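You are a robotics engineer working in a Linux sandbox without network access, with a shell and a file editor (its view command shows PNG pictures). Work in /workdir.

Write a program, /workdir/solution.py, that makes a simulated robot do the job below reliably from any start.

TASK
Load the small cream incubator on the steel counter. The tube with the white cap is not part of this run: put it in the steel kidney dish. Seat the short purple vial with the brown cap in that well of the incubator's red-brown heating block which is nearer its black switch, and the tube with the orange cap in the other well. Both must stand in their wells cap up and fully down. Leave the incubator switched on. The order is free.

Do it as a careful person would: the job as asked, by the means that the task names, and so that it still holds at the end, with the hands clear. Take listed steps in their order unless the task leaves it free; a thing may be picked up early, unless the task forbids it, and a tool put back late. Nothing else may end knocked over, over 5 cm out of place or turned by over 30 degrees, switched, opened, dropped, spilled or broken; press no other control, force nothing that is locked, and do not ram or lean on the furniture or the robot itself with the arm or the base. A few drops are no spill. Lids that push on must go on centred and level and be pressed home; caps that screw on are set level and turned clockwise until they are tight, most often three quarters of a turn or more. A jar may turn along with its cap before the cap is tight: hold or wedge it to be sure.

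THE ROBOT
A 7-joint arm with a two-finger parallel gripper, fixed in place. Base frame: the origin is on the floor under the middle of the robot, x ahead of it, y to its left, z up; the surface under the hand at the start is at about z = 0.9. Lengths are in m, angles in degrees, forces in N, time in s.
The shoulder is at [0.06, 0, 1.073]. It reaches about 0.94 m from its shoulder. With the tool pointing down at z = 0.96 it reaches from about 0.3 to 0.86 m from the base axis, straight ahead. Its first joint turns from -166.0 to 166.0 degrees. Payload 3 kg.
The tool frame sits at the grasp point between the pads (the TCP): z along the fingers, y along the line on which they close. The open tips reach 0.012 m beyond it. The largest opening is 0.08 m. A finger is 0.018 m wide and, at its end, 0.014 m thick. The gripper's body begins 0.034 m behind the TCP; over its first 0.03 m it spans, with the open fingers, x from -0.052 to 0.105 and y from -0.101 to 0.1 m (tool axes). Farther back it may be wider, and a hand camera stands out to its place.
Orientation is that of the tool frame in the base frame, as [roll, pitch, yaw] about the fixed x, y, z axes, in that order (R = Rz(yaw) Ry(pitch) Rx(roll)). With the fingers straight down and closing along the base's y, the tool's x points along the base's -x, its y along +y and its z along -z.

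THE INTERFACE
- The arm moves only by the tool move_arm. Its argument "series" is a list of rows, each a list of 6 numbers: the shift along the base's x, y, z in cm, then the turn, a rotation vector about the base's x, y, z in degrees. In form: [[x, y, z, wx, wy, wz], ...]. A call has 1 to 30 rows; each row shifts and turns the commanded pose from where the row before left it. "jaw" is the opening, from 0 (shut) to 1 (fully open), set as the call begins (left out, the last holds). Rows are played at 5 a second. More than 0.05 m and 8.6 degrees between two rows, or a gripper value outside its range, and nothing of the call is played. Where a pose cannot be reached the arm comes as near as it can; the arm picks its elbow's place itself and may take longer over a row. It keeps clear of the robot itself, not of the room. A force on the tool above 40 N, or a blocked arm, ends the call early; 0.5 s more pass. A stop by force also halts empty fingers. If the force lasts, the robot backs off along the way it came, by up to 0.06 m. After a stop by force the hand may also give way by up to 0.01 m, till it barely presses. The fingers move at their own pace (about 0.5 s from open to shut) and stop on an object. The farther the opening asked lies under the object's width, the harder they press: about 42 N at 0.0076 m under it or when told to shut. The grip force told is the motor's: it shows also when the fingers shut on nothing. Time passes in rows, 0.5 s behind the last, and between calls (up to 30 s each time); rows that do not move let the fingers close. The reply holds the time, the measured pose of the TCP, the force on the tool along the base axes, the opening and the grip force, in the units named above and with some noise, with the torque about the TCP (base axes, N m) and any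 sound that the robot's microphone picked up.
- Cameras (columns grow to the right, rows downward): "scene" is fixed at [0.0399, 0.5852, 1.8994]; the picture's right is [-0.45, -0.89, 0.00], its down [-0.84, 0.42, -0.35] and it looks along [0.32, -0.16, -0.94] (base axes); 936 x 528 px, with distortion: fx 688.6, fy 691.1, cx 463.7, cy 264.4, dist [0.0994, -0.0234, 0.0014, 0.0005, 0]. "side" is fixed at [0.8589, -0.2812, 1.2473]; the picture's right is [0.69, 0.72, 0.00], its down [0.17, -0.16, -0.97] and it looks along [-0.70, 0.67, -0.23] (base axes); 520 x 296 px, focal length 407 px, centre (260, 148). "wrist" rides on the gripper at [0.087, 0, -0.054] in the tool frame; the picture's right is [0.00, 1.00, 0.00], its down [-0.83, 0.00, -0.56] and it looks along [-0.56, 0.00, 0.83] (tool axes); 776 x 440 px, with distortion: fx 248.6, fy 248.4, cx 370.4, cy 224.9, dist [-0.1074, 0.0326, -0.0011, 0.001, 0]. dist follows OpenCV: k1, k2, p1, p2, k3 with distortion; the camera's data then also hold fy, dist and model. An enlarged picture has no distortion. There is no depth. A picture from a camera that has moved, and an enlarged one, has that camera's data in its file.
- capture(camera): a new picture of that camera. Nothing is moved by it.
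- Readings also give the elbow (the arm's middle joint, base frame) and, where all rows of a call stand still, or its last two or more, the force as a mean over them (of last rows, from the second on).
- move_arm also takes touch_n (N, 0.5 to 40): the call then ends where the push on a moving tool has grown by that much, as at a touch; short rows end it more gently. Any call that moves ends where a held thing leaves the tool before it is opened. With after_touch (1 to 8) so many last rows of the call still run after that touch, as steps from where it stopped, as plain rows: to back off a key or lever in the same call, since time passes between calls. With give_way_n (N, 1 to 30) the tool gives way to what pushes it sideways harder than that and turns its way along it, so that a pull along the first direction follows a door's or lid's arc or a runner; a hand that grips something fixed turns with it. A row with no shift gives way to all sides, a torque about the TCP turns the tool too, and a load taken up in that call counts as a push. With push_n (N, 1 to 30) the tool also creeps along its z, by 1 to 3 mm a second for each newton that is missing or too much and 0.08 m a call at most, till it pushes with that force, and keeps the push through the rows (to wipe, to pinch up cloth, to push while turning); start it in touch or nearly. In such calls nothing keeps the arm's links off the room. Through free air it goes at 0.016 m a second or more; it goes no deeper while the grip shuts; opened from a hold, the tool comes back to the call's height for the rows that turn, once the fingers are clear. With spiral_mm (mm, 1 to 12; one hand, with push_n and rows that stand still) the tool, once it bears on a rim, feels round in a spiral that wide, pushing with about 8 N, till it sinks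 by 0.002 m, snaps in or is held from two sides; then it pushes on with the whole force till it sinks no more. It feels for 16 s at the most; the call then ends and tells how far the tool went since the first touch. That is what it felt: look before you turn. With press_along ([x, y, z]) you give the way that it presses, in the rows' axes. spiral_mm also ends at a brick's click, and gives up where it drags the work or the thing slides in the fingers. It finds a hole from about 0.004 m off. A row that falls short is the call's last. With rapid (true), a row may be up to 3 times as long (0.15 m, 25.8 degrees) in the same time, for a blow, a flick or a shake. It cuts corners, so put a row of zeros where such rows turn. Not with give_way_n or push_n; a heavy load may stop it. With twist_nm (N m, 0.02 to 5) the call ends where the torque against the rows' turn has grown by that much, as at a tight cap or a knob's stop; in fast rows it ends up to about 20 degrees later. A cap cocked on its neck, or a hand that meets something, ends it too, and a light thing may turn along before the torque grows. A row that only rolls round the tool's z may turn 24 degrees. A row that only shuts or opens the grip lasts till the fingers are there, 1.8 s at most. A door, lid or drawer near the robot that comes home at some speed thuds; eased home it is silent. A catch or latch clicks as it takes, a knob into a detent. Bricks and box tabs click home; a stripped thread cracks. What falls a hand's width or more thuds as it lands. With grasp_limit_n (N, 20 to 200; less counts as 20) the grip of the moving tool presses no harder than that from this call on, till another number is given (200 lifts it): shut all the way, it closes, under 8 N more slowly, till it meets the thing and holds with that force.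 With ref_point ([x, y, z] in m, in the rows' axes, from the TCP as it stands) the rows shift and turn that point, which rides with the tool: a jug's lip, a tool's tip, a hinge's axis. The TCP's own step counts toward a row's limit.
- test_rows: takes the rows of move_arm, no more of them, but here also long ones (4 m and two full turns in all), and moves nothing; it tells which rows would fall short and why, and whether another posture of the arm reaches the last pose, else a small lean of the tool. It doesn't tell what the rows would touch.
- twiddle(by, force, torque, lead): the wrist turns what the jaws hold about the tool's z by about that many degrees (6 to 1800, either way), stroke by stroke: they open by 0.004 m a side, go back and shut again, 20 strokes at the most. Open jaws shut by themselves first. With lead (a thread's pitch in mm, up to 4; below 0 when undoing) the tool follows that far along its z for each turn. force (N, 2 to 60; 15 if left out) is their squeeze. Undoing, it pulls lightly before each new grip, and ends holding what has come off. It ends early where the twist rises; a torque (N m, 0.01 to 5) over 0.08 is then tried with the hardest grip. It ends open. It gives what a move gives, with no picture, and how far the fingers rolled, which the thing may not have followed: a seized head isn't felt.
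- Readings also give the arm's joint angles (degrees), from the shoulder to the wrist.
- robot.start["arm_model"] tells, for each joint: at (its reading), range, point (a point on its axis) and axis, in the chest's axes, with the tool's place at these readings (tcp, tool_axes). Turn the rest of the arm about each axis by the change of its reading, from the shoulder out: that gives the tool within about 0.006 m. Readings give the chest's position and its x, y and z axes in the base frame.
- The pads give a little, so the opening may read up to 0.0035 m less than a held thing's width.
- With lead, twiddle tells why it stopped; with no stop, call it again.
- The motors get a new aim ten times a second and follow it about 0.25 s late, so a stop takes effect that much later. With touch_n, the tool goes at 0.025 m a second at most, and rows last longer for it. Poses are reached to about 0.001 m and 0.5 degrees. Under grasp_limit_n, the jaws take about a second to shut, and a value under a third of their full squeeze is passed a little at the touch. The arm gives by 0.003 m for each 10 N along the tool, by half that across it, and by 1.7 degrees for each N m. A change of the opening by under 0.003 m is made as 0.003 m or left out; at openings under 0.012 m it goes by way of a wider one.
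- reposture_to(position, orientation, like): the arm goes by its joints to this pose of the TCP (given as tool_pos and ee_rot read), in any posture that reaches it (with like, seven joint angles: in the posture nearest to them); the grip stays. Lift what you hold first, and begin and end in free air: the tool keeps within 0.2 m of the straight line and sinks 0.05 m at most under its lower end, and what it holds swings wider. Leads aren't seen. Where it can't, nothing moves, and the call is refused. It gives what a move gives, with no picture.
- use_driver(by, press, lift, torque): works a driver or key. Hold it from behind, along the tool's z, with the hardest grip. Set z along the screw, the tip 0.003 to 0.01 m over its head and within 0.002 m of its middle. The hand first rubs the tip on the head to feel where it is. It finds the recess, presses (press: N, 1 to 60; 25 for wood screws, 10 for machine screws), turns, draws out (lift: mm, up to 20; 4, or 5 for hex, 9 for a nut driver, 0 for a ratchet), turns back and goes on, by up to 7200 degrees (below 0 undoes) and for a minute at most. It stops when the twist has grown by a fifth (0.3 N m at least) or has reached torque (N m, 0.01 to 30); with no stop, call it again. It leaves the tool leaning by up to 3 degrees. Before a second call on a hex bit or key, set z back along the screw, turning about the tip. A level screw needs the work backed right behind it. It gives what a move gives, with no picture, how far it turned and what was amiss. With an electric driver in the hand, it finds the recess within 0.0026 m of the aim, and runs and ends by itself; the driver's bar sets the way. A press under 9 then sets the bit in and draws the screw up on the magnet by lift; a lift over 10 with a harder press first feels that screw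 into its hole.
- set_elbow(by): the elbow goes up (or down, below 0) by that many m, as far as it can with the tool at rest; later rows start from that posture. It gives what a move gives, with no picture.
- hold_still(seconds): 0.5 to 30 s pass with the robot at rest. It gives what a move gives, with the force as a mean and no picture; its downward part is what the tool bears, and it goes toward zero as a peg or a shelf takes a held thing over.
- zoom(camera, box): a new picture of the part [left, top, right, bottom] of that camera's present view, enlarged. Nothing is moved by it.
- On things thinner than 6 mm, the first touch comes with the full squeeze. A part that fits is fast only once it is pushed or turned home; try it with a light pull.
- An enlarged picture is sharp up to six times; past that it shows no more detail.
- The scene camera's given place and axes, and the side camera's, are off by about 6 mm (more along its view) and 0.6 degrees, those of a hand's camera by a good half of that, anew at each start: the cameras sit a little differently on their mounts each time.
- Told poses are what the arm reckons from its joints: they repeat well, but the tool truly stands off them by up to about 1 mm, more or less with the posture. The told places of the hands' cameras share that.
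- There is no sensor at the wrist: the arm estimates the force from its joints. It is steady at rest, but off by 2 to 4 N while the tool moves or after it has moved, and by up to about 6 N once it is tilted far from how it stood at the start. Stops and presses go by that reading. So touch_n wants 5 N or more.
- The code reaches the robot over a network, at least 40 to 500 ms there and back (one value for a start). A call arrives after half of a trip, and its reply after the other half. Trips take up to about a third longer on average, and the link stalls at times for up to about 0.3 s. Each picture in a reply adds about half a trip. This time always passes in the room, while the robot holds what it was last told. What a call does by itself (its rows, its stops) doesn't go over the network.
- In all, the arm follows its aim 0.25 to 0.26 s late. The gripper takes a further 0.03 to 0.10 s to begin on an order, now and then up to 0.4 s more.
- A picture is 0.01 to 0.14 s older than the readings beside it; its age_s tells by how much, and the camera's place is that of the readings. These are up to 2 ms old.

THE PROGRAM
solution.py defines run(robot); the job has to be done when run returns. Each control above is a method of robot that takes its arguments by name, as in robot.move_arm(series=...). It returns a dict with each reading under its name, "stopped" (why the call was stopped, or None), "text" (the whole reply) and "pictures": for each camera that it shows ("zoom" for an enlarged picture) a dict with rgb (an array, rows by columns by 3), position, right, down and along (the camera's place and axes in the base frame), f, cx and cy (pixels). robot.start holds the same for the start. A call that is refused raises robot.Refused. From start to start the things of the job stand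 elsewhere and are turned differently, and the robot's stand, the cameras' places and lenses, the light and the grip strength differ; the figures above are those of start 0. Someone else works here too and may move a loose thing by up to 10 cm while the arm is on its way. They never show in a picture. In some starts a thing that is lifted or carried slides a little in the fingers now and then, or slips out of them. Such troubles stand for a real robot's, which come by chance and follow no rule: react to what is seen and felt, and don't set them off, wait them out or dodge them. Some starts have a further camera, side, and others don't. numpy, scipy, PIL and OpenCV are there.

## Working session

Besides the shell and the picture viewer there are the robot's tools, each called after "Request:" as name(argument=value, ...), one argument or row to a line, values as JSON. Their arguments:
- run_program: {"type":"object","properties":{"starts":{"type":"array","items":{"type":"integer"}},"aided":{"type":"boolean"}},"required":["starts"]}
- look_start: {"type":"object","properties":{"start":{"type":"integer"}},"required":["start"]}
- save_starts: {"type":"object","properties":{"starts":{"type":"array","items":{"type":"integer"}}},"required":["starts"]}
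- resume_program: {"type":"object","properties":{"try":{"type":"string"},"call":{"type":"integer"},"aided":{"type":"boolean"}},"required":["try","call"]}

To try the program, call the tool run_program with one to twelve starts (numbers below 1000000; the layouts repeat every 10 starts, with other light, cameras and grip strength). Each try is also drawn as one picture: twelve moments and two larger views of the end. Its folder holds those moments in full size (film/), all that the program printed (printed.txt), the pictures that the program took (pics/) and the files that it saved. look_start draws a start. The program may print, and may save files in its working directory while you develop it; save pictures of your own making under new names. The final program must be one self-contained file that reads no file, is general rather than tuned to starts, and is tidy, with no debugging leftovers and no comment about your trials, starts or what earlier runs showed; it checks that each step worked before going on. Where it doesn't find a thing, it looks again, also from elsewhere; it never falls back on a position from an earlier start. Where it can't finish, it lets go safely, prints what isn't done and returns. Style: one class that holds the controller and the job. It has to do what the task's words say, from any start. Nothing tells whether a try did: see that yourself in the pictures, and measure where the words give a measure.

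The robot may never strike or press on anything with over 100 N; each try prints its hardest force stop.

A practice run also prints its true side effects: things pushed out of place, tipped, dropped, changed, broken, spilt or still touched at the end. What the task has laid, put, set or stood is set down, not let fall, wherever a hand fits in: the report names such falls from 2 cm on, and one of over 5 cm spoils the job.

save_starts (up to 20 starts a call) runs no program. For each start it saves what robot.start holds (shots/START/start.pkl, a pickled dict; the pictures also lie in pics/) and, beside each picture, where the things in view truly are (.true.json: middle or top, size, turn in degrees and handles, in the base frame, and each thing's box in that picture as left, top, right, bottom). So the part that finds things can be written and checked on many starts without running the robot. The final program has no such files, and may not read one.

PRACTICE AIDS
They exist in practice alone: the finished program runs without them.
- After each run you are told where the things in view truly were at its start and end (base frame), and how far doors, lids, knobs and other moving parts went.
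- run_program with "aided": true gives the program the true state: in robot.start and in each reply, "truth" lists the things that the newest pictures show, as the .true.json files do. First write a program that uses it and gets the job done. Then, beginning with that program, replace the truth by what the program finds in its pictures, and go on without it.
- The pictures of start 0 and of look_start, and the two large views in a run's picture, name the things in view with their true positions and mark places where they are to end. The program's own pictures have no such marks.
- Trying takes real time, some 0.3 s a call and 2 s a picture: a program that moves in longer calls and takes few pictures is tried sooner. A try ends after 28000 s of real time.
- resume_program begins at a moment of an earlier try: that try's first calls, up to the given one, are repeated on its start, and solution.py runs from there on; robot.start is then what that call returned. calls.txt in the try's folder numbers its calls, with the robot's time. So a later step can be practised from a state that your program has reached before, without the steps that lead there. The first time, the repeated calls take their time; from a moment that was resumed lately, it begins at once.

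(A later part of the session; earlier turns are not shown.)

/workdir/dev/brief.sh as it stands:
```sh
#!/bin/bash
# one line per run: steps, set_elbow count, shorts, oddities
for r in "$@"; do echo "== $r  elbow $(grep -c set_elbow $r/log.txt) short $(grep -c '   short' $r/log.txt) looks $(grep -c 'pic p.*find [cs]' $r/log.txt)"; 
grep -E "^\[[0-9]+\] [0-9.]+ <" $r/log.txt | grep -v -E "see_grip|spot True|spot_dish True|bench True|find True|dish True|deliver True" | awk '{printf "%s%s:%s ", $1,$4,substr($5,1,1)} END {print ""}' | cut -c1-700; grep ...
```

Request:
run_program(
  starts=[80,81,82,83,84,85,86,87,88,89],
  aided=true,
)

```text
start 80: the program ran to its end; ended at 209 s after 178 calls; force stops 0; side effects: none; picture: runs/022_start80/film.png
truly, at the start (base frame, m): counterweight tube middle [0.283, 0.672, 0.956], turned -135.0 degrees; kidney dish middle [0.391, 0.233, 0.921], turned 178.0 degrees; spore test vial middle [0.298, 0.53, 0.926], turned 121.0 degrees; incubator left well top [0.269, 0.694, 0.92], turned -45.0 degrees; cell fluid tube middle [0.141, 0.438, 0.908], turned -45.0 degrees; incubator right well top [0.312, 0.651, 0.92], turned -45.0 degrees; incubator switch middle [0.217, 0.669, 0.953], turned to -12.0 degrees (shut -12.0, open 12.0); autoclave program dial middle [-0.032, 0.654, 1.155], turned to 0.0 degrees (shut 0.0, open 140.0); autoclave start key middle [-0.019, 0.65, 1.065], slid to -0.0 (shut 0.0, open 0.003); autoclave stop key middle [-0.019, 0.65, 1.03], slid to -0.0 (shut 0.0, open 0.003); autoclave switch middle [-0.02, 0.649, 0.971], turned to 12.0 degrees (shut -12.0, open 12.0); autoclave lock lever middle [-0.114, 0.704, 1.115], turned to 0.0 degrees (shut 0.0, open 90.0); spore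 incubator middle [0.276, 0.658, 0.924], turned -45.0 degrees; sealing time slider middle [0.472, 0.642, 1.008], slid to 0.012 (shut 0.0, open 0.024)
truly, at the end (base frame, m): counterweight tube middle [0.393, 0.25, 0.912], turned -93.0 degrees; kidney dish middle [0.391, 0.234, 0.921], turned 178.0 degrees; spore test vial middle [0.27, 0.695, 0.946], turned 133.0 degrees; incubator left well top [0.269, 0.694, 0.92], turned -45.0 degrees; cell fluid tube middle [0.312, 0.65, 0.96], turned 175.0 degrees; incubator right well top [0.312, 0.651, 0.92], turned -45.0 degrees; incubator switch middle [0.217, 0.67, 0.953], turned to 12.0 degrees (shut -12.0, open 12.0); sealing time slider middle [0.472, 0.642, 1.008], slid to 0.012 (shut 0.0, open 0.024); spore incubator middle [0.276, 0.658, 0.924], turned -45.0 degrees; autoclave program dial middle [-0.032, 0.654, 1.155], turned to 0.0 degrees (shut 0.0, open 140.0); autoclave start key middle [-0.019, 0.65, 1.065], slid to -0.0 (shut 0.0, open 0.003); autoclave stop key middle [-0.019, 0.65, 1.03], slid to -0.0 (shut 0.0, open 0.003); sealer arm middle [0.614, 0.517, 1.048], turned to -24.0 degrees (shut -24.0, open 0.0); autoclave switch middle [-0.02, 0.649, 0.971], turned to 12.0 degrees (shut -12.0, open 12.0); heat sealer middle [0.539, 0.483, 0.95], turned -45.0 degrees; autoclave lock lever middle [-0.114, 0.704, 1.115], turned to 0.0 degrees (shut 0.0, open 90.0)
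truly, parts that move: incubator switch turns from -12 (shut) to 12 (open) degrees: -12 at the start, -12 to 12 on the way, 12 at the end; autoclave program dial turns from 0 (shut) to 140 (open) degrees: 0 at the start, 0 to 0 on the way, 0 at the end; autoclave start key slides from 0 (shut) to 3 (open) mm: -0 at the start, -0 to -0 on the way, -0 at the end; autoclave stop key slides from 0 (shut) to 3 (open) mm: -0 at the start, -0 to -0 on the way, -0 at the end; autoclave switch turns from -12 (shut) to 12 (open) degrees: 12 at the start, 12 to 12 on the way, 12 at the end; autoclave lock lever turns from 0 (shut) to 90 (open) degrees: 0 at the start, 0 to 0 on the way, 0 at the end; sealing time slider slides from 0 (shut) to 24 (open) mm: 12 at the start, 12 to 12 on the way, 12 at the end; sealer arm turns from -24 (shut) to 0 (open) degrees: -24 at the start, -24 to -24 on the way, -24 at the end
Done: putting the tube with the white cap in the dish.
Done: switching the incubator on.
Done: seating the purple vial.
Done: seating the tube with the orange cap.

start 81: the program ran to its end; ended at 256 s after 211 calls; force stops 0; side effects: none; picture: runs/022_start81/film.png
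truly, at the start (base frame, m): counterweight tube middle [0.248, 0.637, 0.956], turned -135.0 degrees; kidney dish middle [0.375, 0.173, 0.921], turned -161.0 degrees; spore test vial middle [0.141, 0.288, 0.926], turned 25.0 degrees; incubator left well top [0.234, 0.658, 0.92], turned -45.0 degrees; cell fluid tube middle [0.106, 0.403, 0.908], turned -45.0 degrees; incubator right well top [0.276, 0.616, 0.92], turned -45.0 degrees; incubator switch middle [0.181, 0.634, 0.953], turned to -12.0 degrees (shut -12.0, open 12.0); sealer arm middle [0.579, 0.482, 1.048], turned to -24.0 degrees (shut -24.0, open 0.0); sealing time slider middle [0.437, 0.607, 1.008], slid to 0.012 (shut 0.0, open 0.024); heat sealer middle [0.504, 0.447, 0.95], turned -45.0 degrees
truly, at the end (base frame, m): counterweight tube middle [0.37, 0.188, 0.912], turned 108.0 degrees; kidney dish middle [0.375, 0.173, 0.921], turned -161.0 degrees; spore test vial middle [0.235, 0.659, 0.946], turned 26.0 degrees; incubator left well top [0.234, 0.658, 0.92], turned -45.0 degrees; cell fluid tube middle [0.275, 0.614, 0.96], turned 175.0 degrees; incubator right well top [0.276, 0.616, 0.92], turned -45.0 degrees; incubator switch middle [0.182, 0.635, 0.953], turned to 12.0 degrees (shut -12.0, open 12.0); spore incubator middle [0.24, 0.622, 0.924], turned -45.0 degrees; sealing time slider middle [0.437, 0.607, 1.008], slid to 0.012 (shut 0.0, open 0.024); autoclave program dial middle [-0.068, 0.618, 1.155], turned to 0.0 degrees (shut 0.0, open 140.0); autoclave start key middle [-0.054, 0.615, 1.065], slid to -0.0 (shut 0.0, open 0.003); autoclave stop key middle [-0.054, 0.615, 1.03], slid to -0.0 (shut 0.0, open 0.003); sealer arm middle [0.579, 0.482, 1.048], turned to -24.0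 degrees (shut -24.0, open 0.0); autoclave switch middle [-0.055, 0.613, 0.971], turned to 12.0 degrees (shut -12.0, open 12.0); heat sealer middle [0.504, 0.447, 0.95], turned -45.0 degrees; autoclave lock lever middle [-0.149, 0.668, 1.115], turned to 0.0 degrees (shut 0.0, open 90.0)
truly, parts that move: incubator switch turns from -12 (shut) to 12 (open) degrees: -12 at the start, -12 to 12 on the way, 12 at the end; sealer arm turns from -24 (shut) to 0 (open) degrees: -24 at the start, -24 to -24 on the way, -24 at the end; sealing time slider slides from 0 (shut) to 24 (open) mm: 12 at the start, 12 to 12 on the way, 12 at the end; autoclave program dial turns from 0 (shut) to 140 (open) degrees: 0 at the start, 0 to 0 on the way, 0 at the end; autoclave start key slides from 0 (shut) to 3 (open) mm: -0 at the start, -0 to -0 on the way, -0 at the end; autoclave stop key slides from 0 (shut) to 3 (open) mm: -0 at the start, -0 to -0 on the way, -0 at the end; autoclave switch turns from -12 (shut) to 12 (open) degrees: 12 at the start, 12 to 12 on the way, 12 at the end; dryer door turns from 0 (shut) to 105 (open) degrees: 0 at the start, 0 to 0 on the way, 0 at the end
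Setback: the tube with the white cap is no longer where it was
Done: putting the tube with the white cap in the dish.
Done: switching the incubator on.
Done: seating the purple vial.
Done: seating the tube with the orange cap.

start 82: the program ran to its end; ended at 268 s after 207 calls; force stops 0; side effects: none; picture: runs/022_start82/film.png
truly, at the start (base frame, m): counterweight tube middle [0.626, 0.375, 0.956], turned -180.0 degrees; kidney dish middle [0.397, 0.074, 0.921], turned -11.0 degrees; spore test vial middle [0.34, 0.197, 0.926], turned 93.0 degrees; incubator left well top [0.631, 0.4, 0.92], turned -90.0 degrees; cell fluid tube middle [0.36, 0.31, 0.908], turned -90.0 degrees; incubator right well top [0.631, 0.34, 0.92], turned -90.0 degrees; incubator switch middle [0.576, 0.42, 0.953], turned to -12.0 degrees (shut -12.0, open 12.0); autoclave program dial middle [0.389, 0.585, 1.155], turned to 0.0 degrees (shut 0.0, open 140.0); autoclave start key middle [0.396, 0.573, 1.065], slid to -0.0 (shut 0.0, open 0.003); sealing time slider middle [0.738, 0.22, 1.008], slid to 0.012 (shut 0.0, open 0.024); autoclave stop key middle [0.396, 0.573, 1.03], slid to -0.0 (shut 0.0, open 0.003); spore incubator middle [0.61, 0.37, 0.924], turned -90.0 degrees
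truly, at the end (base frame, m): counterweight tube middle [0.395, 0.058, 0.912], turned 79.0 degrees; kidney dish middle [0.397, 0.073, 0.921], turned -10.0 degrees; spore test vial middle [0.632, 0.4, 0.946], turned 113.0 degrees; incubator left well top [0.631, 0.4, 0.92], turned -90.0 degrees; cell fluid tube middle [0.631, 0.338, 0.96], turned 157.0 degrees; incubator right well top [0.631, 0.34, 0.92], turned -90.0 degrees; incubator switch middle [0.577, 0.42, 0.953], turned to 12.0 degrees (shut -12.0, open 12.0); sealing time slider middle [0.738, 0.22, 1.008], slid to 0.012 (shut 0.0, open 0.024); spore incubator middle [0.61, 0.37, 0.924], turned -90.0 degrees; sealer arm middle [0.75, 0.031, 1.048], turned to -24.0 degrees (shut -24.0, open 0.0); autoclave program dial middle [0.389, 0.585, 1.155], turned to 0.0 degrees (shut 0.0, open 140.0); autoclave start key middle [0.396, 0.573, 1.065], slid to -0.0 (shut 0.0, open 0.003); autoclave stop key middle [0.396, 0.573, 1.03], slid to -0.0 (shut 0.0, open 0.003); heat sealer middle [0.673, 0.06, 0.95], turned -90.0 degrees; autoclave switch middle [0.395, 0.573, 0.971], turned to 12.0 degrees (shut -12.0, open 12.0)
truly, parts that move: incubator switch turns from -12 (shut) to 12 (open) degrees: -12 at the start, -12 to 12 on the way, 12 at the end; autoclave program dial turns from 0 (shut) to 140 (open) degrees: 0 at the start, 0 to 0 on the way, 0 at the end; autoclave start key slides from 0 (shut) to 3 (open) mm: -0 at the start, -0 to -0 on the way, -0 at the end; sealing time slider slides from 0 (shut) to 24 (open) mm: 12 at the start, 12 to 12 on the way, 12 at the end; autoclave stop key slides from 0 (shut) to 3 (open) mm: -0 at the start, -0 to -0 on the way, -0 at the end; autoclave switch turns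 from -12 (shut) to 12 (open) degrees: 12 at the start, 12 to 12 on the way, 12 at the end; sealer arm turns from -24 (shut) to 0 (open) degrees: -24 at the start, -24 to -24 on the way, -24 at the end; autoclave lock lever turns from 0 (shut) to 90 (open) degrees: 0 at the start, 0 to 0 on the way, 0 at the end
Setback: the tube with the white cap is no longer where it was
Done: putting the tube with the white cap in the dish.
Done: switching the incubator on.
Done: seating the purple vial.
Done: seating the tube with the orange cap.

start 83: the program ran to its end; ended at 410 s after 285 calls; force stops 1, the hardest at 40 N; side effects: none; picture: runs/022_start83/film.png
truly, at the start (base frame, m): counterweight tube middle [0.726, 0.275, 0.956], turned -180.0 degrees; kidney dish middle [0.44, -0.141, 0.921], turned 88.0 degrees; spore test vial middle [0.416, 0.177, 0.926], turned 39.0 degrees; incubator left well top [0.731, 0.3, 0.92], turned -90.0 degrees; cell fluid tube middle [0.46, 0.21, 0.908], turned -90.0 degrees; incubator right well top [0.731, 0.24, 0.92], turned -90.0 degrees; incubator switch middle [0.676, 0.32, 0.953], turned to -12.0 degrees (shut -12.0, open 12.0); sealer arm middle [0.85, -0.069, 1.048], turned to -24.0 degrees (shut -24.0, open 0.0); spore incubator middle [0.71, 0.27, 0.924], turned -90.0 degrees; heat sealer middle [0.773, -0.04, 0.95], turned -90.0 degrees; autoclave program dial middle [0.489, 0.485, 1.155], turned to 0.0 degrees (shut 0.0, open 140.0); autoclave start key middle [0.496, 0.473, 1.065], slid to -0.0 (shut 0.0, open 0.003)
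truly, at the end (base frame, m): counterweight tube middle [0.456, -0.142, 0.912], turned 176.0 degrees; kidney dish middle [0.44, -0.141, 0.921], turned 88.0 degrees; spore test vial middle [0.73, 0.3, 0.946], turned -23.0 degrees; incubator left well top [0.731, 0.3, 0.92], turned -90.0 degrees; cell fluid tube middle [0.733, 0.24, 0.96], turned 144.0 degrees; incubator right well top [0.731, 0.24, 0.92], turned -90.0 degrees; incubator switch middle [0.677, 0.32, 0.953], turned to 12.0 degrees (shut -12.0, open 12.0); spore incubator middle [0.71, 0.27, 0.924], turned -90.0 degrees; sealing time slider middle [0.838, 0.12, 1.008], slid to 0.012 (shut 0.0, open 0.024); autoclave program dial middle [0.489, 0.485, 1.155], turned to 0.0 degrees (shut 0.0, open 140.0); autoclave start key middle [0.496, 0.473, 1.065], slid to -0.0 (shut 0.0, open 0.003); autoclave stop key middle [0.496, 0.473, 1.03], slid to -0.0 (shut 0.0, open 0.003); sealer arm middle [0.85, -0.069, 1.048], turned to -24.0 degrees (shut -24.0, open 0.0); autoclave switch middle [0.495, 0.473, 0.971], turned to 12.0 degrees (shut -12.0, open 12.0); heat sealer middle [0.773, -0.04, 0.95], turned -90.0 degrees; autoclave lock lever middle [0.467, 0.578, 1.115], turned to 0.0 degrees (shut 0.0, open 90.0)
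truly, parts that move: incubator switch turns from -12 (shut) to 12 (open) degrees: -12 at the start, -12 to 12 on the way, 12 at the end; sealer arm turns from -24 (shut) to 0 (open) degrees: -24 at the start, -24 to -24 on the way, -24 at the end; autoclave program dial turns from 0 (shut) to 140 (open) degrees: 0 at the start, 0 to 0 on the way, 0 at the end; autoclave start key slides from 0 (shut) to 3 (open) mm: -0 at the start, -0 to -0 on the way, -0 at the end; autoclave stop key slides from 0 (shut) to 3 (open) mm: -0 at the start, -0 to -0 on the way, -0 at the end; autoclave switch turns from -12 (shut) to 12 (open) degrees: 12 at the start, 12 to 12 on the way, 12 at the end; autoclave lock lever turns from 0 (shut) to 90 (open) degrees: 0 at the start, 0 to 0 on the way, 0 at the end; indicator drawer slides from 0 (shut) to 460 (open) mm: 0 at the start, 0 to 0 on the way, 0 at the end
Setback: stopped in row 1: the force on the tool passed its limit at 40 N (the readings are from after the stop); the commanded pose is now the measured one
Setback: stopped in row 6: the held thing left the tool; the commanded pose is now the measured one
Setback: the purple vial slipped out of the fingers
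Done: putting the tube with the white cap in the dish.
Done: switching the incubator on.
Done: seating the purple vial.
Done: seating the tube with the orange cap.

start 84: the program ran to its end; ended at 238 s after 200 calls; force stops 0; side effects: none; picture: runs/022_start84/film.png
truly, at the start (base frame, m): counterweight tube middle [0.626, 0.375, 0.956], turned -180.0 degrees; kidney dish middle [0.412, 0.133, 0.921], turned -77.0 degrees; spore test vial middle [0.33, 0.365, 0.926], turned 175.0 degrees; incubator left well top [0.631, 0.4, 0.92], turned -90.0 degrees; cell fluid tube middle [0.36, 0.31, 0.908], turned -90.0 degrees; incubator right well top [0.631, 0.34, 0.92], turned -90.0 degrees; incubator switch middle [0.576, 0.42, 0.953], turned to -12.0 degrees (shut -12.0, open 12.0); autoclave program dial middle [0.389, 0.585, 1.155], turned to 0.0 degrees (shut 0.0, open 140.0); autoclave start key middle [0.396, 0.573, 1.065], slid to -0.0 (shut 0.0, open 0.003); autoclave stop key middle [0.396, 0.573, 1.03], slid to -0.0 (shut 0.0, open 0.003); autoclave lock lever middle [0.367, 0.678, 1.115], turned to 0.0 degrees (shut 0.0, open 90.0); autoclave switch middle [0.395, 0.573, 0.971], turned to 12.0 degrees (shut -12.0, open 12.0); spore incubator middle [0.61, 0.37, 0.924], turned -90.0 degrees
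truly, at the end (base frame, m): counterweight tube middle [0.395, 0.127, 0.912], turned -168.0 degrees; kidney dish middle [0.41, 0.133, 0.921], turned -77.0 degrees; spore test vial middle [0.631, 0.4, 0.946], turned -166.0 degrees; incubator left well top [0.631, 0.4, 0.92], turned -90.0 degrees; cell fluid tube middle [0.631, 0.339, 0.96], turned 140.0 degrees; incubator right well top [0.631, 0.34, 0.92], turned -90.0 degrees; incubator switch middle [0.577, 0.42, 0.953], turned to 12.0 degrees (shut -12.0, open 12.0); sealing time slider middle [0.738, 0.22, 1.008], slid to 0.012 (shut 0.0, open 0.024); spore incubator middle [0.61, 0.37, 0.924], turned -90.0 degrees; autoclave program dial middle [0.389, 0.585, 1.155], turned to 0.0 degrees (shut 0.0, open 140.0); sealer arm middle [0.75, 0.031, 1.048], turned to -24.0 degrees (shut -24.0, open 0.0); autoclave start key middle [0.396, 0.573, 1.065], slid to -0.0 (shut 0.0, open 0.003); autoclave stop key middle [0.396, 0.573, 1.03], slid to -0.0 (shut 0.0, open 0.003); heat sealer middle [0.673, 0.06, 0.95], turned -90.0 degrees; autoclave switch middle [0.395, 0.573, 0.971], turned to 12.0 degrees (shut -12.0, open 12.0)
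truly, parts that move: incubator switch turns from -12 (shut) to 12 (open) degrees: -12 at the start, -12 to 12 on the way, 12 at the end; autoclave program dial turns from 0 (shut) to 140 (open) degrees: 0 at the start, 0 to 0 on the way, 0 at the end; autoclave start key slides from 0 (shut) to 3 (open) mm: -0 at the start, -0 to -0 on the way, -0 at the end; autoclave stop key slides from 0 (shut) to 3 (open) mm: -0 at the start, -0 to -0 on the way, -0 at the end; autoclave lock lever turns from 0 (shut) to 90 (open) degrees: 0 at the start, 0 to 0 on the way, 0 at the end; autoclave switch turns from -12 (shut) to 12 (open) degrees: 12 at the start, 12 to 12 on the way, 12 at the end; sealing time slider slides from 0 (shut) to 24 (open) mm: 12 at the start, 12 to 12 on the way, 12 at the end; sealer arm turns from -24 (shut) to 0 (open) degrees: -24 at the start, -24 to -24 on the way, -24 at the end
Setback: the tube with the white cap is no longer where it was
Done: putting the tube with the white cap in the dish.
Done: switching the incubator on.
Done: seating the purple vial.
Done: seating the tube with the orange cap.

start 85: the program ran to its end; ended at 224 s after 180 calls; force stops 0; side effects: none; picture: runs/022_start85/film.png
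truly, at the start (base frame, m): counterweight tube middle [0.626, 0.325, 0.956], turned -180.0 degrees; kidney dish middle [0.407, -0.06, 0.921], turned 54.0 degrees; spore test vial middle [0.373, 0.353, 0.926], turned 125.0 degrees; incubator left well top [0.631, 0.35, 0.92], turned -90.0 degrees; cell fluid tube middle [0.36, 0.26, 0.908], turned -90.0 degrees; incubator right well top [0.631, 0.29, 0.92], turned -90.0 degrees; incubator switch middle [0.576, 0.37, 0.953], turned to -12.0 degrees (shut -12.0, open 12.0); sealing time slider middle [0.738, 0.17, 1.008], slid to 0.012 (shut 0.0, open 0.024); sealer arm middle [0.75, -0.019, 1.048], turned to -24.0 degrees (shut -24.0, open 0.0); spore incubator middle [0.61, 0.32, 0.924], turned -90.0 degrees
truly, at the end (base frame, m): counterweight tube middle [0.42, -0.069, 0.912], turned 144.0 degrees; kidney dish middle [0.408, -0.061, 0.921], turned 54.0 degrees; spore test vial middle [0.63, 0.352, 0.946], turned 142.0 degrees; incubator left well top [0.631, 0.35, 0.92], turned -90.0 degrees; cell fluid tube middle [0.631, 0.29, 0.96], turned 130.0 degrees; incubator right well top [0.631, 0.29, 0.92], turned -90.0 degrees; incubator switch middle [0.578, 0.37, 0.953], turned to 12.0 degrees (shut -12.0, open 12.0); sealing time slider middle [0.738, 0.17, 1.008], slid to 0.012 (shut 0.0, open 0.024); spore incubator middle [0.61, 0.32, 0.924], turned -90.0 degrees; autoclave program dial middle [0.389, 0.535, 1.155], turned to 0.0 degrees (shut 0.0, open 140.0); autoclave start key middle [0.396, 0.523, 1.065], slid to -0.0 (shut 0.0, open 0.003); autoclave stop key middle [0.396, 0.523, 1.03], slid to -0.0 (shut 0.0, open 0.003); sealer arm middle [0.75, -0.019, 1.048], turned to -24.0 degrees (shut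 -24.0, open 0.0); autoclave switch middle [0.395, 0.523, 0.971], turned to 12.0 degrees (shut -12.0, open 12.0); heat sealer middle [0.673, 0.01, 0.95], turned -90.0 degrees; autoclave lock lever middle [0.367, 0.628, 1.115], turned to 0.0 degrees (shut 0.0, open 90.0)
truly, parts that move: incubator switch turns from -12 (shut) to 12 (open) degrees: -12 at the start, -12 to 12 on the way, 12 at the end; sealing time slider slides from 0 (shut) to 24 (open) mm: 12 at the start, 12 to 12 on the way, 12 at the end; sealer arm turns from -24 (shut) to 0 (open) degrees: -24 at the start, -24 to -24 on the way, -24 at the end; autoclave program dial turns from 0 (shut) to 140 (open) degrees: 0 at the start, 0 to 0 on the way, 0 at the end; autoclave start key slides from 0 (shut) to 3 (open) mm: -0 at the start, -0 to -0 on the way, -0 at the end; autoclave stop key slides from 0 (shut) to 3 (open) mm: -0 at the start, -0 to -0 on the way, -0 at the end; autoclave switch turns from -12 (shut) to 12 (open) degrees: 12 at the start, 12 to 12 on the way, 12 at the end; dryer door turns from 0 (shut) to 105 (open) degrees: 0 at the start, 0 to 0 on the way, 0 at the end
Done: putting the tube with the white cap in the dish.
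Done: switching the incubator on.
Done: seating the purple vial.
Done: seating the tube with the orange cap.

start 86: the program ran to its end; ended at 245 s after 213 calls; force stops 0; side effects: none; picture: runs/022_start86/film.png
truly, at the start (base frame, m): counterweight tube middle [0.676, 0.325, 0.956], turned -180.0 degrees; kidney dish middle [0.44, 0.073, 0.921], turned -59.0 degrees; spore test vial middle [0.496, 0.303, 0.926], turned -40.0 degrees; incubator left well top [0.681, 0.35, 0.92], turned -90.0 degrees; cell fluid tube middle [0.41, 0.26, 0.908], turned -90.0 degrees; incubator right well top [0.681, 0.29, 0.92], turned -90.0 degrees; incubator switch middle [0.627, 0.37, 0.953], turned to -12.0 degrees (shut -12.0, open 12.0); sealer arm middle [0.8, -0.019, 1.048], turned to -24.0 degrees (shut -24.0, open 0.0); sealing time slider middle [0.788, 0.17, 1.008], slid to 0.012 (shut 0.0, open 0.024); heat sealer middle [0.723, 0.01, 0.95], turned -90.0 degrees; spore incubator middle [0.66, 0.32, 0.924], turned -90.0 degrees
truly, at the end (base frame, m): counterweight tube middle [0.427, 0.064, 0.912], turned -150.0 degrees; kidney dish middle [0.44, 0.073, 0.921], turned -59.0 degrees; spore test vial middle [0.681, 0.35, 0.946], turned -2.0 degrees; incubator left well top [0.681, 0.35, 0.92], turned -90.0 degrees; cell fluid tube middle [0.681, 0.289, 0.96], turned 121.0 degrees; incubator right well top [0.681, 0.29, 0.92], turned -90.0 degrees; incubator switch middle [0.628, 0.37, 0.953], turned to 12.0 degrees (shut -12.0, open 12.0); spore incubator middle [0.66, 0.32, 0.924], turned -90.0 degrees; sealing time slider middle [0.788, 0.17, 1.008], slid to 0.012 (shut 0.0, open 0.024); autoclave program dial middle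 [0.439, 0.535, 1.155], turned to 0.0 degrees (shut 0.0, open 140.0); autoclave start key middle [0.447, 0.523, 1.065], slid to -0.0 (shut 0.0, open 0.003); autoclave stop key middle [0.447, 0.523, 1.03], slid to -0.0 (shut 0.0, open 0.003); sealer arm middle [0.8, -0.019, 1.048], turned to -24.0 degrees (shut -24.0, open 0.0); autoclave switch middle [0.445, 0.523, 0.971], turned to 12.0 degrees (shut -12.0, open 12.0); heat sealer middle [0.723, 0.01, 0.95], turned -90.0 degrees; autoclave lock lever middle [0.417, 0.628, 1.115], turned to 0.0 degrees (shut 0.0, open 90.0)
truly, parts that move: incubator switch turns from -12 (shut) to 12 (open) degrees: -12 at the start, -12 to 12 on the way, 12 at the end; sealer arm turns from -24 (shut) to 0 (open) degrees: -24 at the start, -24 to -24 on the way, -24 at the end; sealing time slider slides from 0 (shut) to 24 (open) mm: 12 at the start, 12 to 12 on the way, 12 at the end; autoclave program dial turns from 0 (shut) to 140 (open) degrees: 0 at the start, 0 to 0 on the way, 0 at the end; autoclave start key slides from 0 (shut) to 3 (open) mm: -0 at the start, -0 to -0 on the way, -0 at the end; autoclave stop key slides from 0 (shut) to 3 (open) mm: -0 at the start, -0 to -0 on the way, -0 at the end; autoclave switch turns from -12 (shut) to 12 (open) degrees: 12 at the start, 12 to 12 on the way, 12 at the end; autoclave lock lever turns from 0 (shut) to 90 (open) degrees: 0 at the start, 0 to 0 on the way, 0 at the end
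Setback: the tube with the white cap is no longer where it was
Done: putting the tube with the white cap in the dish.
Done: switching the incubator on.
Done: seating the purple vial.
Done: seating the tube with the orange cap.

start 87: the program ran to its end; ended at 385 s after 299 calls; force stops 0; side effects: none; picture: runs/022_start87/film.png
truly, at the start (base frame, m): counterweight tube middle [0.676, 0.325, 0.956], turned -180.0 degrees; kidney dish middle [0.454, 0.093, 0.921], turned 105.0 degrees; spore test vial middle [0.451, 0.36, 0.926], turned 132.0 degrees; incubator left well top [0.681, 0.35, 0.92], turned -90.0 degrees; cell fluid tube middle [0.41, 0.26, 0.908], turned -90.0 degrees; incubator right well top [0.681, 0.29, 0.92], turned -90.0 degrees; incubator switch middle [0.627, 0.37, 0.953], turned to -12.0 degrees (shut -12.0, open 12.0); autoclave program dial middle [0.439, 0.535, 1.155], turned to 0.0 degrees (shut 0.0, open 140.0); autoclave start key middle [0.447, 0.523, 1.065], slid to -0.0 (shut 0.0, open 0.003); autoclave stop key middle [0.447, 0.523, 1.03], slid to -0.0 (shut 0.0, open 0.003); autoclave lock lever middle [0.417, 0.628, 1.115], turned to 0.0 degrees (shut 0.0, open 90.0); autoclave switch middle [0.445, 0.523, 0.971], turned to 12.0 degrees (shut -12.0, open 12.0)
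truly, at the end (base frame, m): counterweight tube middle [0.47, 0.097, 0.912], turned -166.0 degrees; kidney dish middle [0.455, 0.093, 0.921], turned 105.0 degrees; spore test vial middle [0.682, 0.351, 0.946], turned 133.0 degrees; incubator left well top [0.681, 0.35, 0.92], turned -90.0 degrees; cell fluid tube middle [0.681, 0.29, 0.96], turned -13.0 degrees; incubator right well top [0.681, 0.29, 0.92], turned -90.0 degrees; incubator switch middle [0.628, 0.37, 0.953], turned to 12.0 degrees (shut -12.0, open 12.0); spore incubator middle [0.66, 0.32, 0.924], turned -90.0 degrees; sealing time slider middle [0.788, 0.17, 1.008], slid to 0.012 (shut 0.0, open 0.024); autoclave program dial middle [0.439, 0.535, 1.155], turned to 0.0 degrees (shut 0.0, open 140.0); autoclave start key middle [0.447, 0.523, 1.065], slid to -0.0 (shut 0.0, open 0.003); autoclave stop key middle [0.447, 0.523, 1.03], slid to -0.0 (shut 0.0, open 0.003); sealer arm middle [0.8, -0.019, 1.048], turned to -24.0 degrees (shut -24.0, open 0.0); autoclave switch middle [0.445, 0.523, 0.971], turned to 12.0 degrees (shut -12.0, open 12.0); heat sealer middle [0.723, 0.01, 0.95], turned -90.0 degrees; autoclave lock lever middle [0.417, 0.628, 1.115], turned to 0.0 degrees (shut 0.0, open 90.0)
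truly, parts that move: incubator switch turns from -12 (shut) to 12 (open) degrees: -12 at the start, -12 to 12 on the way, 12 at the end; autoclave program dial turns from 0 (shut) to 140 (open) degrees: 0 at the start, 0 to 0 on the way, 0 at the end; autoclave start key slides from 0 (shut) to 3 (open) mm: -0 at the start, -0 to -0 on the way, -0 at the end; autoclave stop key slides from 0 (shut) to 3 (open) mm: -0 at the start, -0 to -0 on the way, -0 at the end; autoclave lock lever turns from 0 (shut) to 90 (open) degrees: 0 at the start, 0 to 0 on the way, 0 at the end; autoclave switch turns from -12 (shut) to 12 (open) degrees: 12 at the start, 12 to 12 on the way, 12 at the end; sealing time slider slides from 0 (shut) to 24 (open) mm: 12 at the start, 12 to 12 on the way, 12 at the end; sealer arm turns from -24 (shut) to 0 (open) degrees: -24 at the start, -24 to -24 on the way, -24 at the end
Setback: the purple vial slipped out of the fingers
Setback: the tube with the orange cap slipped out of the fingers
Setback: the tube with the orange cap slipped out of the fingers
Done: putting the tube with the white cap in the dish.
Done: switching the incubator on.
Done: seating the purple vial.
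Done: seating the tube with the orange cap.

start 88: the program ran to its end; ended at 271 s after 192 calls; force stops 0; side effects: none; picture: runs/022_start88/film.png
truly, at the start (base frame, m): counterweight tube middle [0.676, 0.325, 0.956], turned -180.0 degrees; kidney dish middle [0.442, 0.066, 0.921], turned 135.0 degrees; spore test vial middle [0.384, 0.385, 0.926], turned 154.0 degrees; incubator left well top [0.681, 0.35, 0.92], turned -90.0 degrees; cell fluid tube middle [0.41, 0.26, 0.908], turned -90.0 degrees; incubator right well top [0.681, 0.29, 0.92], turned -90.0 degrees; incubator switch middle [0.626, 0.37, 0.953], turned to -12.0 degrees (shut -12.0, open 12.0); autoclave program dial middle [0.439, 0.535, 1.155], turned to 0.0 degrees (shut 0.0, open 140.0); autoclave start key middle [0.446, 0.523, 1.065], slid to -0.0 (shut 0.0, open 0.003); autoclave stop key middle [0.446, 0.523, 1.03], slid to -0.0 (shut 0.0, open 0.003); autoclave lock lever middle [0.417, 0.628, 1.115], turned to 0.0 degrees (shut 0.0, open 90.0); autoclave switch middle [0.445, 0.523, 0.971], turned to 12.0 degrees (shut -12.0, open 12.0)
truly, at the end (base frame, m): counterweight tube middle [0.455, 0.077, 0.912], turned -135.0 degrees; kidney dish middle [0.443, 0.067, 0.921], turned 136.0 degrees; spore test vial middle [0.682, 0.35, 0.946], turned 177.0 degrees; incubator left well top [0.681, 0.35, 0.92], turned -90.0 degrees; cell fluid tube middle [0.68, 0.29, 0.96], turned 130.0 degrees; incubator right well top [0.681, 0.29, 0.92], turned -90.0 degrees; incubator switch middle [0.627, 0.37, 0.953], turned to 12.0 degrees (shut -12.0, open 12.0); sealing time slider middle [0.788, 0.17, 1.008], slid to 0.012 (shut 0.0, open 0.024);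 spore incubator middle [0.66, 0.32, 0.924], turned -90.0 degrees; autoclave program dial middle [0.439, 0.535, 1.155], turned to 0.0 degrees (shut 0.0, open 140.0); autoclave start key middle [0.446, 0.523, 1.065], slid to -0.0 (shut 0.0, open 0.003); autoclave stop key middle [0.446, 0.523, 1.03], slid to -0.0 (shut 0.0, open 0.003); sealer arm middle [0.8, -0.019, 1.048], turned to -24.0 degrees (shut -24.0, open 0.0); autoclave switch middle [0.445, 0.523, 0.971], turned to 12.0 degrees (shut -12.0, open 12.0); heat sealer middle [0.723, 0.01, 0.95], turned -90.0 degrees; autoclave lock lever middle [0.417, 0.628, 1.115], turned to 0.0 degrees (shut 0.0, open 90.0)
truly, parts that move: incubator switch turns from -12 (shut) to 12 (open) degrees: -12 at the start, -12 to 12 on the way, 12 at the end; autoclave program dial turns from 0 (shut) to 140 (open) degrees: 0 at the start, 0 to 0 on the way, 0 at the end; autoclave start key slides from 0 (shut) to 3 (open) mm: -0 at the start, -0 to -0 on the way, -0 at the end; autoclave stop key slides from 0 (shut) to 3 (open) mm: -0 at the start, -0 to -0 on the way, -0 at the end; autoclave lock lever turns from 0 (shut) to 90 (open) degrees: 0 at the start, 0 to 0 on the way, 0 at the end; autoclave switch turns from -12 (shut) to 12 (open) degrees: 12 at the start, 12 to 12 on the way, 12 at the end; sealing time slider slides from 0 (shut) to 24 (open) mm: 12 at the start, 12 to 12 on the way, 12 at the end; sealer arm turns from -24 (shut) to 0 (open) degrees: -24 at the start, -24 to -24 on the way, -24 at the end
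Setback: the purple vial slipped out of the fingers
Done: putting the tube with the white cap in the dish.
Done: switching the incubator on.
Done: seating the purple vial.
Done: seating the tube with the orange cap.

start 89: the program ran to its end; ended at 267 s after 179 calls; force stops 0; side effects: none; picture: runs/022_start89/film.png
truly, at the start (base frame, m): counterweight tube middle [0.283, 0.743, 0.956], turned -135.0 degrees; kidney dish middle [0.325, 0.383, 0.921], turned 97.0 degrees; spore test vial middle [0.218, 0.615, 0.926], turned -146.0 degrees; incubator left well top [0.269, 0.764, 0.92], turned -45.0 degrees; cell fluid tube middle [0.141, 0.509, 0.908], turned -45.0 degrees; incubator right well top [0.312, 0.722, 0.92], turned -45.0 degrees; incubator switch middle [0.217, 0.74, 0.953], turned to -12.0 degrees (shut -12.0, open 12.0)
truly, at the end (base frame, m): counterweight tube middle [0.342, 0.386, 0.912], turned -173.0 degrees; kidney dish middle [0.327, 0.383, 0.921], turned 97.0 degrees; spore test vial middle [0.27, 0.765, 0.946], turned 153.0 degrees; incubator left well top [0.269, 0.764, 0.92], turned -45.0 degrees; cell fluid tube middle [0.312, 0.721, 0.96], turned -174.0 degrees; incubator right well top [0.312, 0.722, 0.92], turned -45.0 degrees; incubator switch middle [0.217, 0.741, 0.953], turned to 12.0 degrees (shut -12.0, open 12.0); sealing time slider middle [0.472, 0.713, 1.008], slid to 0.012 (shut 0.0, open 0.024); spore incubator middle [0.276, 0.728, 0.924], turned -45.0 degrees; sealer arm middle [0.614, 0.588, 1.048], turned to -24.0 degrees (shut -24.0, open 0.0); autoclave program dial middle [-0.032, 0.724, 1.155], turned to 0.0 degrees (shut 0.0, open 140.0); heat sealer middle [0.539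, 0.553, 0.95], turned -45.0 degrees; autoclave start key middle [-0.019, 0.721, 1.065], slid to -0.0 (shut 0.0, open 0.003); autoclave stop key middle [-0.019, 0.721, 1.03], slid to -0.0 (shut 0.0, open 0.003); autoclave switch middle [-0.02, 0.72, 0.971], turned to 12.0 degrees (shut -12.0, open 12.0); spore incubator cord middle [0.427, 0.902, 0.928]
truly, parts that move: incubator switch turns from -12 (shut) to 12 (open) degrees: -12 at the start, -12 to 12 on the way, 12 at the end; sealing time slider slides from 0 (shut) to 24 (open) mm: 12 at the start, 12 to 12 on the way, 12 at the end; autoclave program dial turns from 0 (shut) to 140 (open) degrees: 0 at the start, 0 to 0 on the way, 0 at the end; autoclave start key slides from 0 (shut) to 3 (open) mm: -0 at the start, -0 to -0 on the way, -0 at the end; sealer arm turns from -24 (shut) to 0 (open) degrees: -24 at the start, -24 to -24 on the way, -24 at the end; autoclave stop key slides from 0 (shut) to 3 (open) mm: -0 at the start, -0 to -0 on the way, -0 at the end; autoclave switch turns from -12 (shut) to 12 (open) degrees: 12 at the start, 12 to 12 on the way, 12 at the end; autoclave lock lever turns from 0 (shut) to 90 (open) degrees: 0 at the start, 0 to 0 on the way, 0 at the end
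Done: putting the tube with the white cap in the dish.
Done: switching the incubator on.
Done: seating the purple vial.
Done: seating the tube with the orange cap.
```

```bash
cd /workdir && export OMP_NUM_THREADS=1 OPENBLAS_NUM_THREADS=1; dev/brief.sh runs/022_*; cd dev; python fa.py '022_*' 1; grep -n -E "passed its|left the tool" ../runs/022_start83/log.txt | cut -c1-60
```

```text
== runs/022_start80  elbow 6 short 0 looks 12
[50]pick:T [62]deliver:N [67]track_incubator:T [81]track_incubator:T [82]display_lit:F [92]track_incubator:T [93]display_lit:T [105]pick:T [115]put_in_well:T [115]deliver:N [118]track_incubator:T [138]pick:T [150]put_in_well:T [150]deliver:N [153]track_incubator:T [169]track_incubator:T [170]display_lit:T 
== runs/022_start81  elbow 16 short 0 looks 13
[49]spot:F [53]track_incubator:T [74]pick:T [88]deliver:N [94]track_incubator:T [107]track_incubator:T [108]display_lit:F [119]track_incubator:T [120]display_lit:T [135]pick:T [146]put_in_well:T [146]deliver:N [149]track_incubator:T [170]pick:T [182]put_in_well:T [182]deliver:N [185]track_incubator:T [201]track_incubator:T [202]display_lit:T 
== runs/022_start82  elbow 12 short 0 looks 13
[47]spot:F [51]track_incubator:T [71]pick:T [83]deliver:N [88]track_incubator:T [102]track_incubator:T [103]display_lit:F [114]track_incubator:T [115]display_lit:T [130]pick:T [141]put_in_well:T [141]deliver:N [144]track_incubator:T [163]pick:T [179]put_in_well:T [179]deliver:N [182]track_incubator:T [198]track_incubator:T [199]display_lit:T 
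== runs/022_start83  elbow 20 short 0 looks 17
[67]pick:T [79]deliver:N [84]track_incubator:T [98]track_incubator:T [99]display_lit:F [110]track_incubator:T [111]display_lit:T [131]track_incubator:T [140]track_incubator:T [154]pick:T [155]put_in_well:F [163]set_aside:N [163]deliver:N [167]track_incubator:T [184]pick:T [192]track_incubator:T [207]pick:T [219]put_in_well:T [219]deliver:N [222]track_incubator:T [244]pick:T [256]put_in_well:T [256]deliver:N [259]track_incubator:T [275]track_incubator:T [276]display_lit:T 
[125] 178.5 move_arm 2 {'jaw': 0.0} [-295.2  -94.    47. ] [90 -1  0] gap 0.0152 q [2, -16, 25, 155, 10, 40, -71] stopped in row 1: the force on the tool passed its limit at  
== runs/022_start84  elbow 12 short 0 looks 14
[48]spot:F [52]track_incubator:F [69]pick:T [80]deliver:N [85]track_incubator:T [101]track_incubator:T [102]display_lit:F [112]track_incubator:T [113]display_lit:T [127]pick:T [137]put_in_well:T [137]deliver:N [140]track_incubator:T [160]pick:T [172]put_in_well:T [172]deliver:N [175]track_incubator:T [190]track_incubator:T [191]display_lit:T 
== runs/022_start85  elbow 6 short 0 looks 12
[50]pick:T [62]deliver:N [67]track_incubator:T [80]track_incubator:T [81]display_lit:F [91]track_incubator:T [92]display_lit:T [106]pick:T [116]put_in_well:T [116]deliver:N [119]track_incubator:T [139]pick:T [151]put_in_well:T [151]deliver:N [154]track_incubator:T [170]track_incubator:T [171]display_lit:T 
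== runs/022_start86  elbow 13 short 0 looks 14
[50]spot:F [54]track_incubator:T [77]pick:T [88]deliver:N [93]track_incubator:T [108]track_incubator:T [109]display_lit:F [119]track_incubator:T [120]display_lit:T [133]pick:T [147]put_in_well:T [147]deliver:N [150]track_incubator:T [170]pick:T [186]put_in_well:T [186]deliver:N [189]track_incubator:T [204]track_incubator:T [205]display_lit:T 
== runs/022_start87  elbow 14 short 0 looks 18
[52]pick:T [64]deliver:N [68]track_incubator:T [80]track_incubator:T [81]display_lit:F [91]track_incubator:T [92]display_lit:T [106]pick:T [113]track_incubator:T [126]pick:T [136]put_in_well:T [136]deliver:N [139]track_incubator:T [162]pick:T [171]track_incubator:T [184]pick:T [185]put_in_well:F [194]set_aside:N [194]deliver:N [197]track_incubator:T [211]pick:T [219]track_incubator:T [231]pick:T [232]put_in_well:F [240]set_aside:N [240]deliver:N [244]track_incubator:T [259]pick:T [271]put_in_well:T [271]deliver:N [274]track_incubator:T [290]track_incubator:T [291]display_lit:T 
== runs/022_start88  elbow 7 short 0 looks 13
[47]pick:T [58]deliver:N [62]track_incubator:T [75]track_incubator:T [76]display_lit:F [86]track_incubator:T [87]display_lit:T [106]track_incubator:T [120]pick:T [130]put_in_well:T [130]deliver:N [133]track_incubator:T [153]pick:T [165]put_in_well:T [165]deliver:N [168]track_incubator:T [183]track_incubator:T [184]display_lit:T 
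== runs/022_start89  elbow 6 short 0 looks 12
[51]pick:T [63]deliver:N [68]track_incubator:T [82]track_incubator:T [83]display_lit:F [93]track_incubator:T [94]display_lit:T [106]pick:T [116]put_in_well:T [116]deliver:N [120]track_incubator:T [137]pick:T [149]put_in_well:T [149]deliver:N [153]track_incubator:T [169]track_incubator:T [170]display_lit:T 
022_start80    57 [-100   97  313] elbow  -56 see_grip spore test vial [112] 127.5 move_arm 1 {} [ 22.5  30.4 109.2] [110   0   0]
022_start81    51 [-98 103 318] elbow  -33 see_grip spore test vial [143] 171.9 move_arm 1 {} [ 22.7  28.9 109.6] [150   0   0]
022_start82    49 [-94 105 316] elbow   -0 see_grip spore test vial [138] 176.4 move_arm 1 {} [ 22.1  28.7 109.1] [110   0   0]
022_start83    53 [-135  101  302] elbow  -55 track_incubator [107] 156.6 move_arm 2 {} [-18.4  51.6  98.3] [90  8  0]
022_start84    57 [-108   97  320] elbow  -27 put_in_well [131] 152.5 move_arm 8 {} [ 21.3  29.2 110.2] [110   1   0]
022_start85    49 [-100  105  268] elbow  -25 see_grip spore test vial [114] 142.4 move_arm 21 {'touch_n': 6} [20.6 31.  65.3] [110   1   0]
022_start86    49 [-138  105  290] elbow  -35 track_incubator [114] 133.2 move_arm 1 {} [-16.9  51.6  83.4] [90  8  0]
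022_start87    45 [-103  109  313] elbow  -27 put_in_well [130] 167.5 move_arm 4 {} [ 19.7  30.7 109. ] [10  1  0]
022_start88    52 [-98 102 279] elbow  -35 see_grip spore test vial [128] 179.1 move_arm 21 {'touch_n': 6} [22.8 28.8 66.1] [110   2   0]
022_start89    43 [-94 111 310] elbow   -4 put_in_well [110] 161.6 move_arm 5 {} [ 18.5  28.9 108.7] [30  1  0]
191:[125] 178.5 move_arm 2 {'jaw': 0.0} [-295.2  -94.    47.
204:[134] 192.2 move_arm 8 {} [-274.7  -82.2  167.6] [ 90   
291:[187] 267.1 move_arm 8 {} [-219.4   -8.3   44.4] [148   
```

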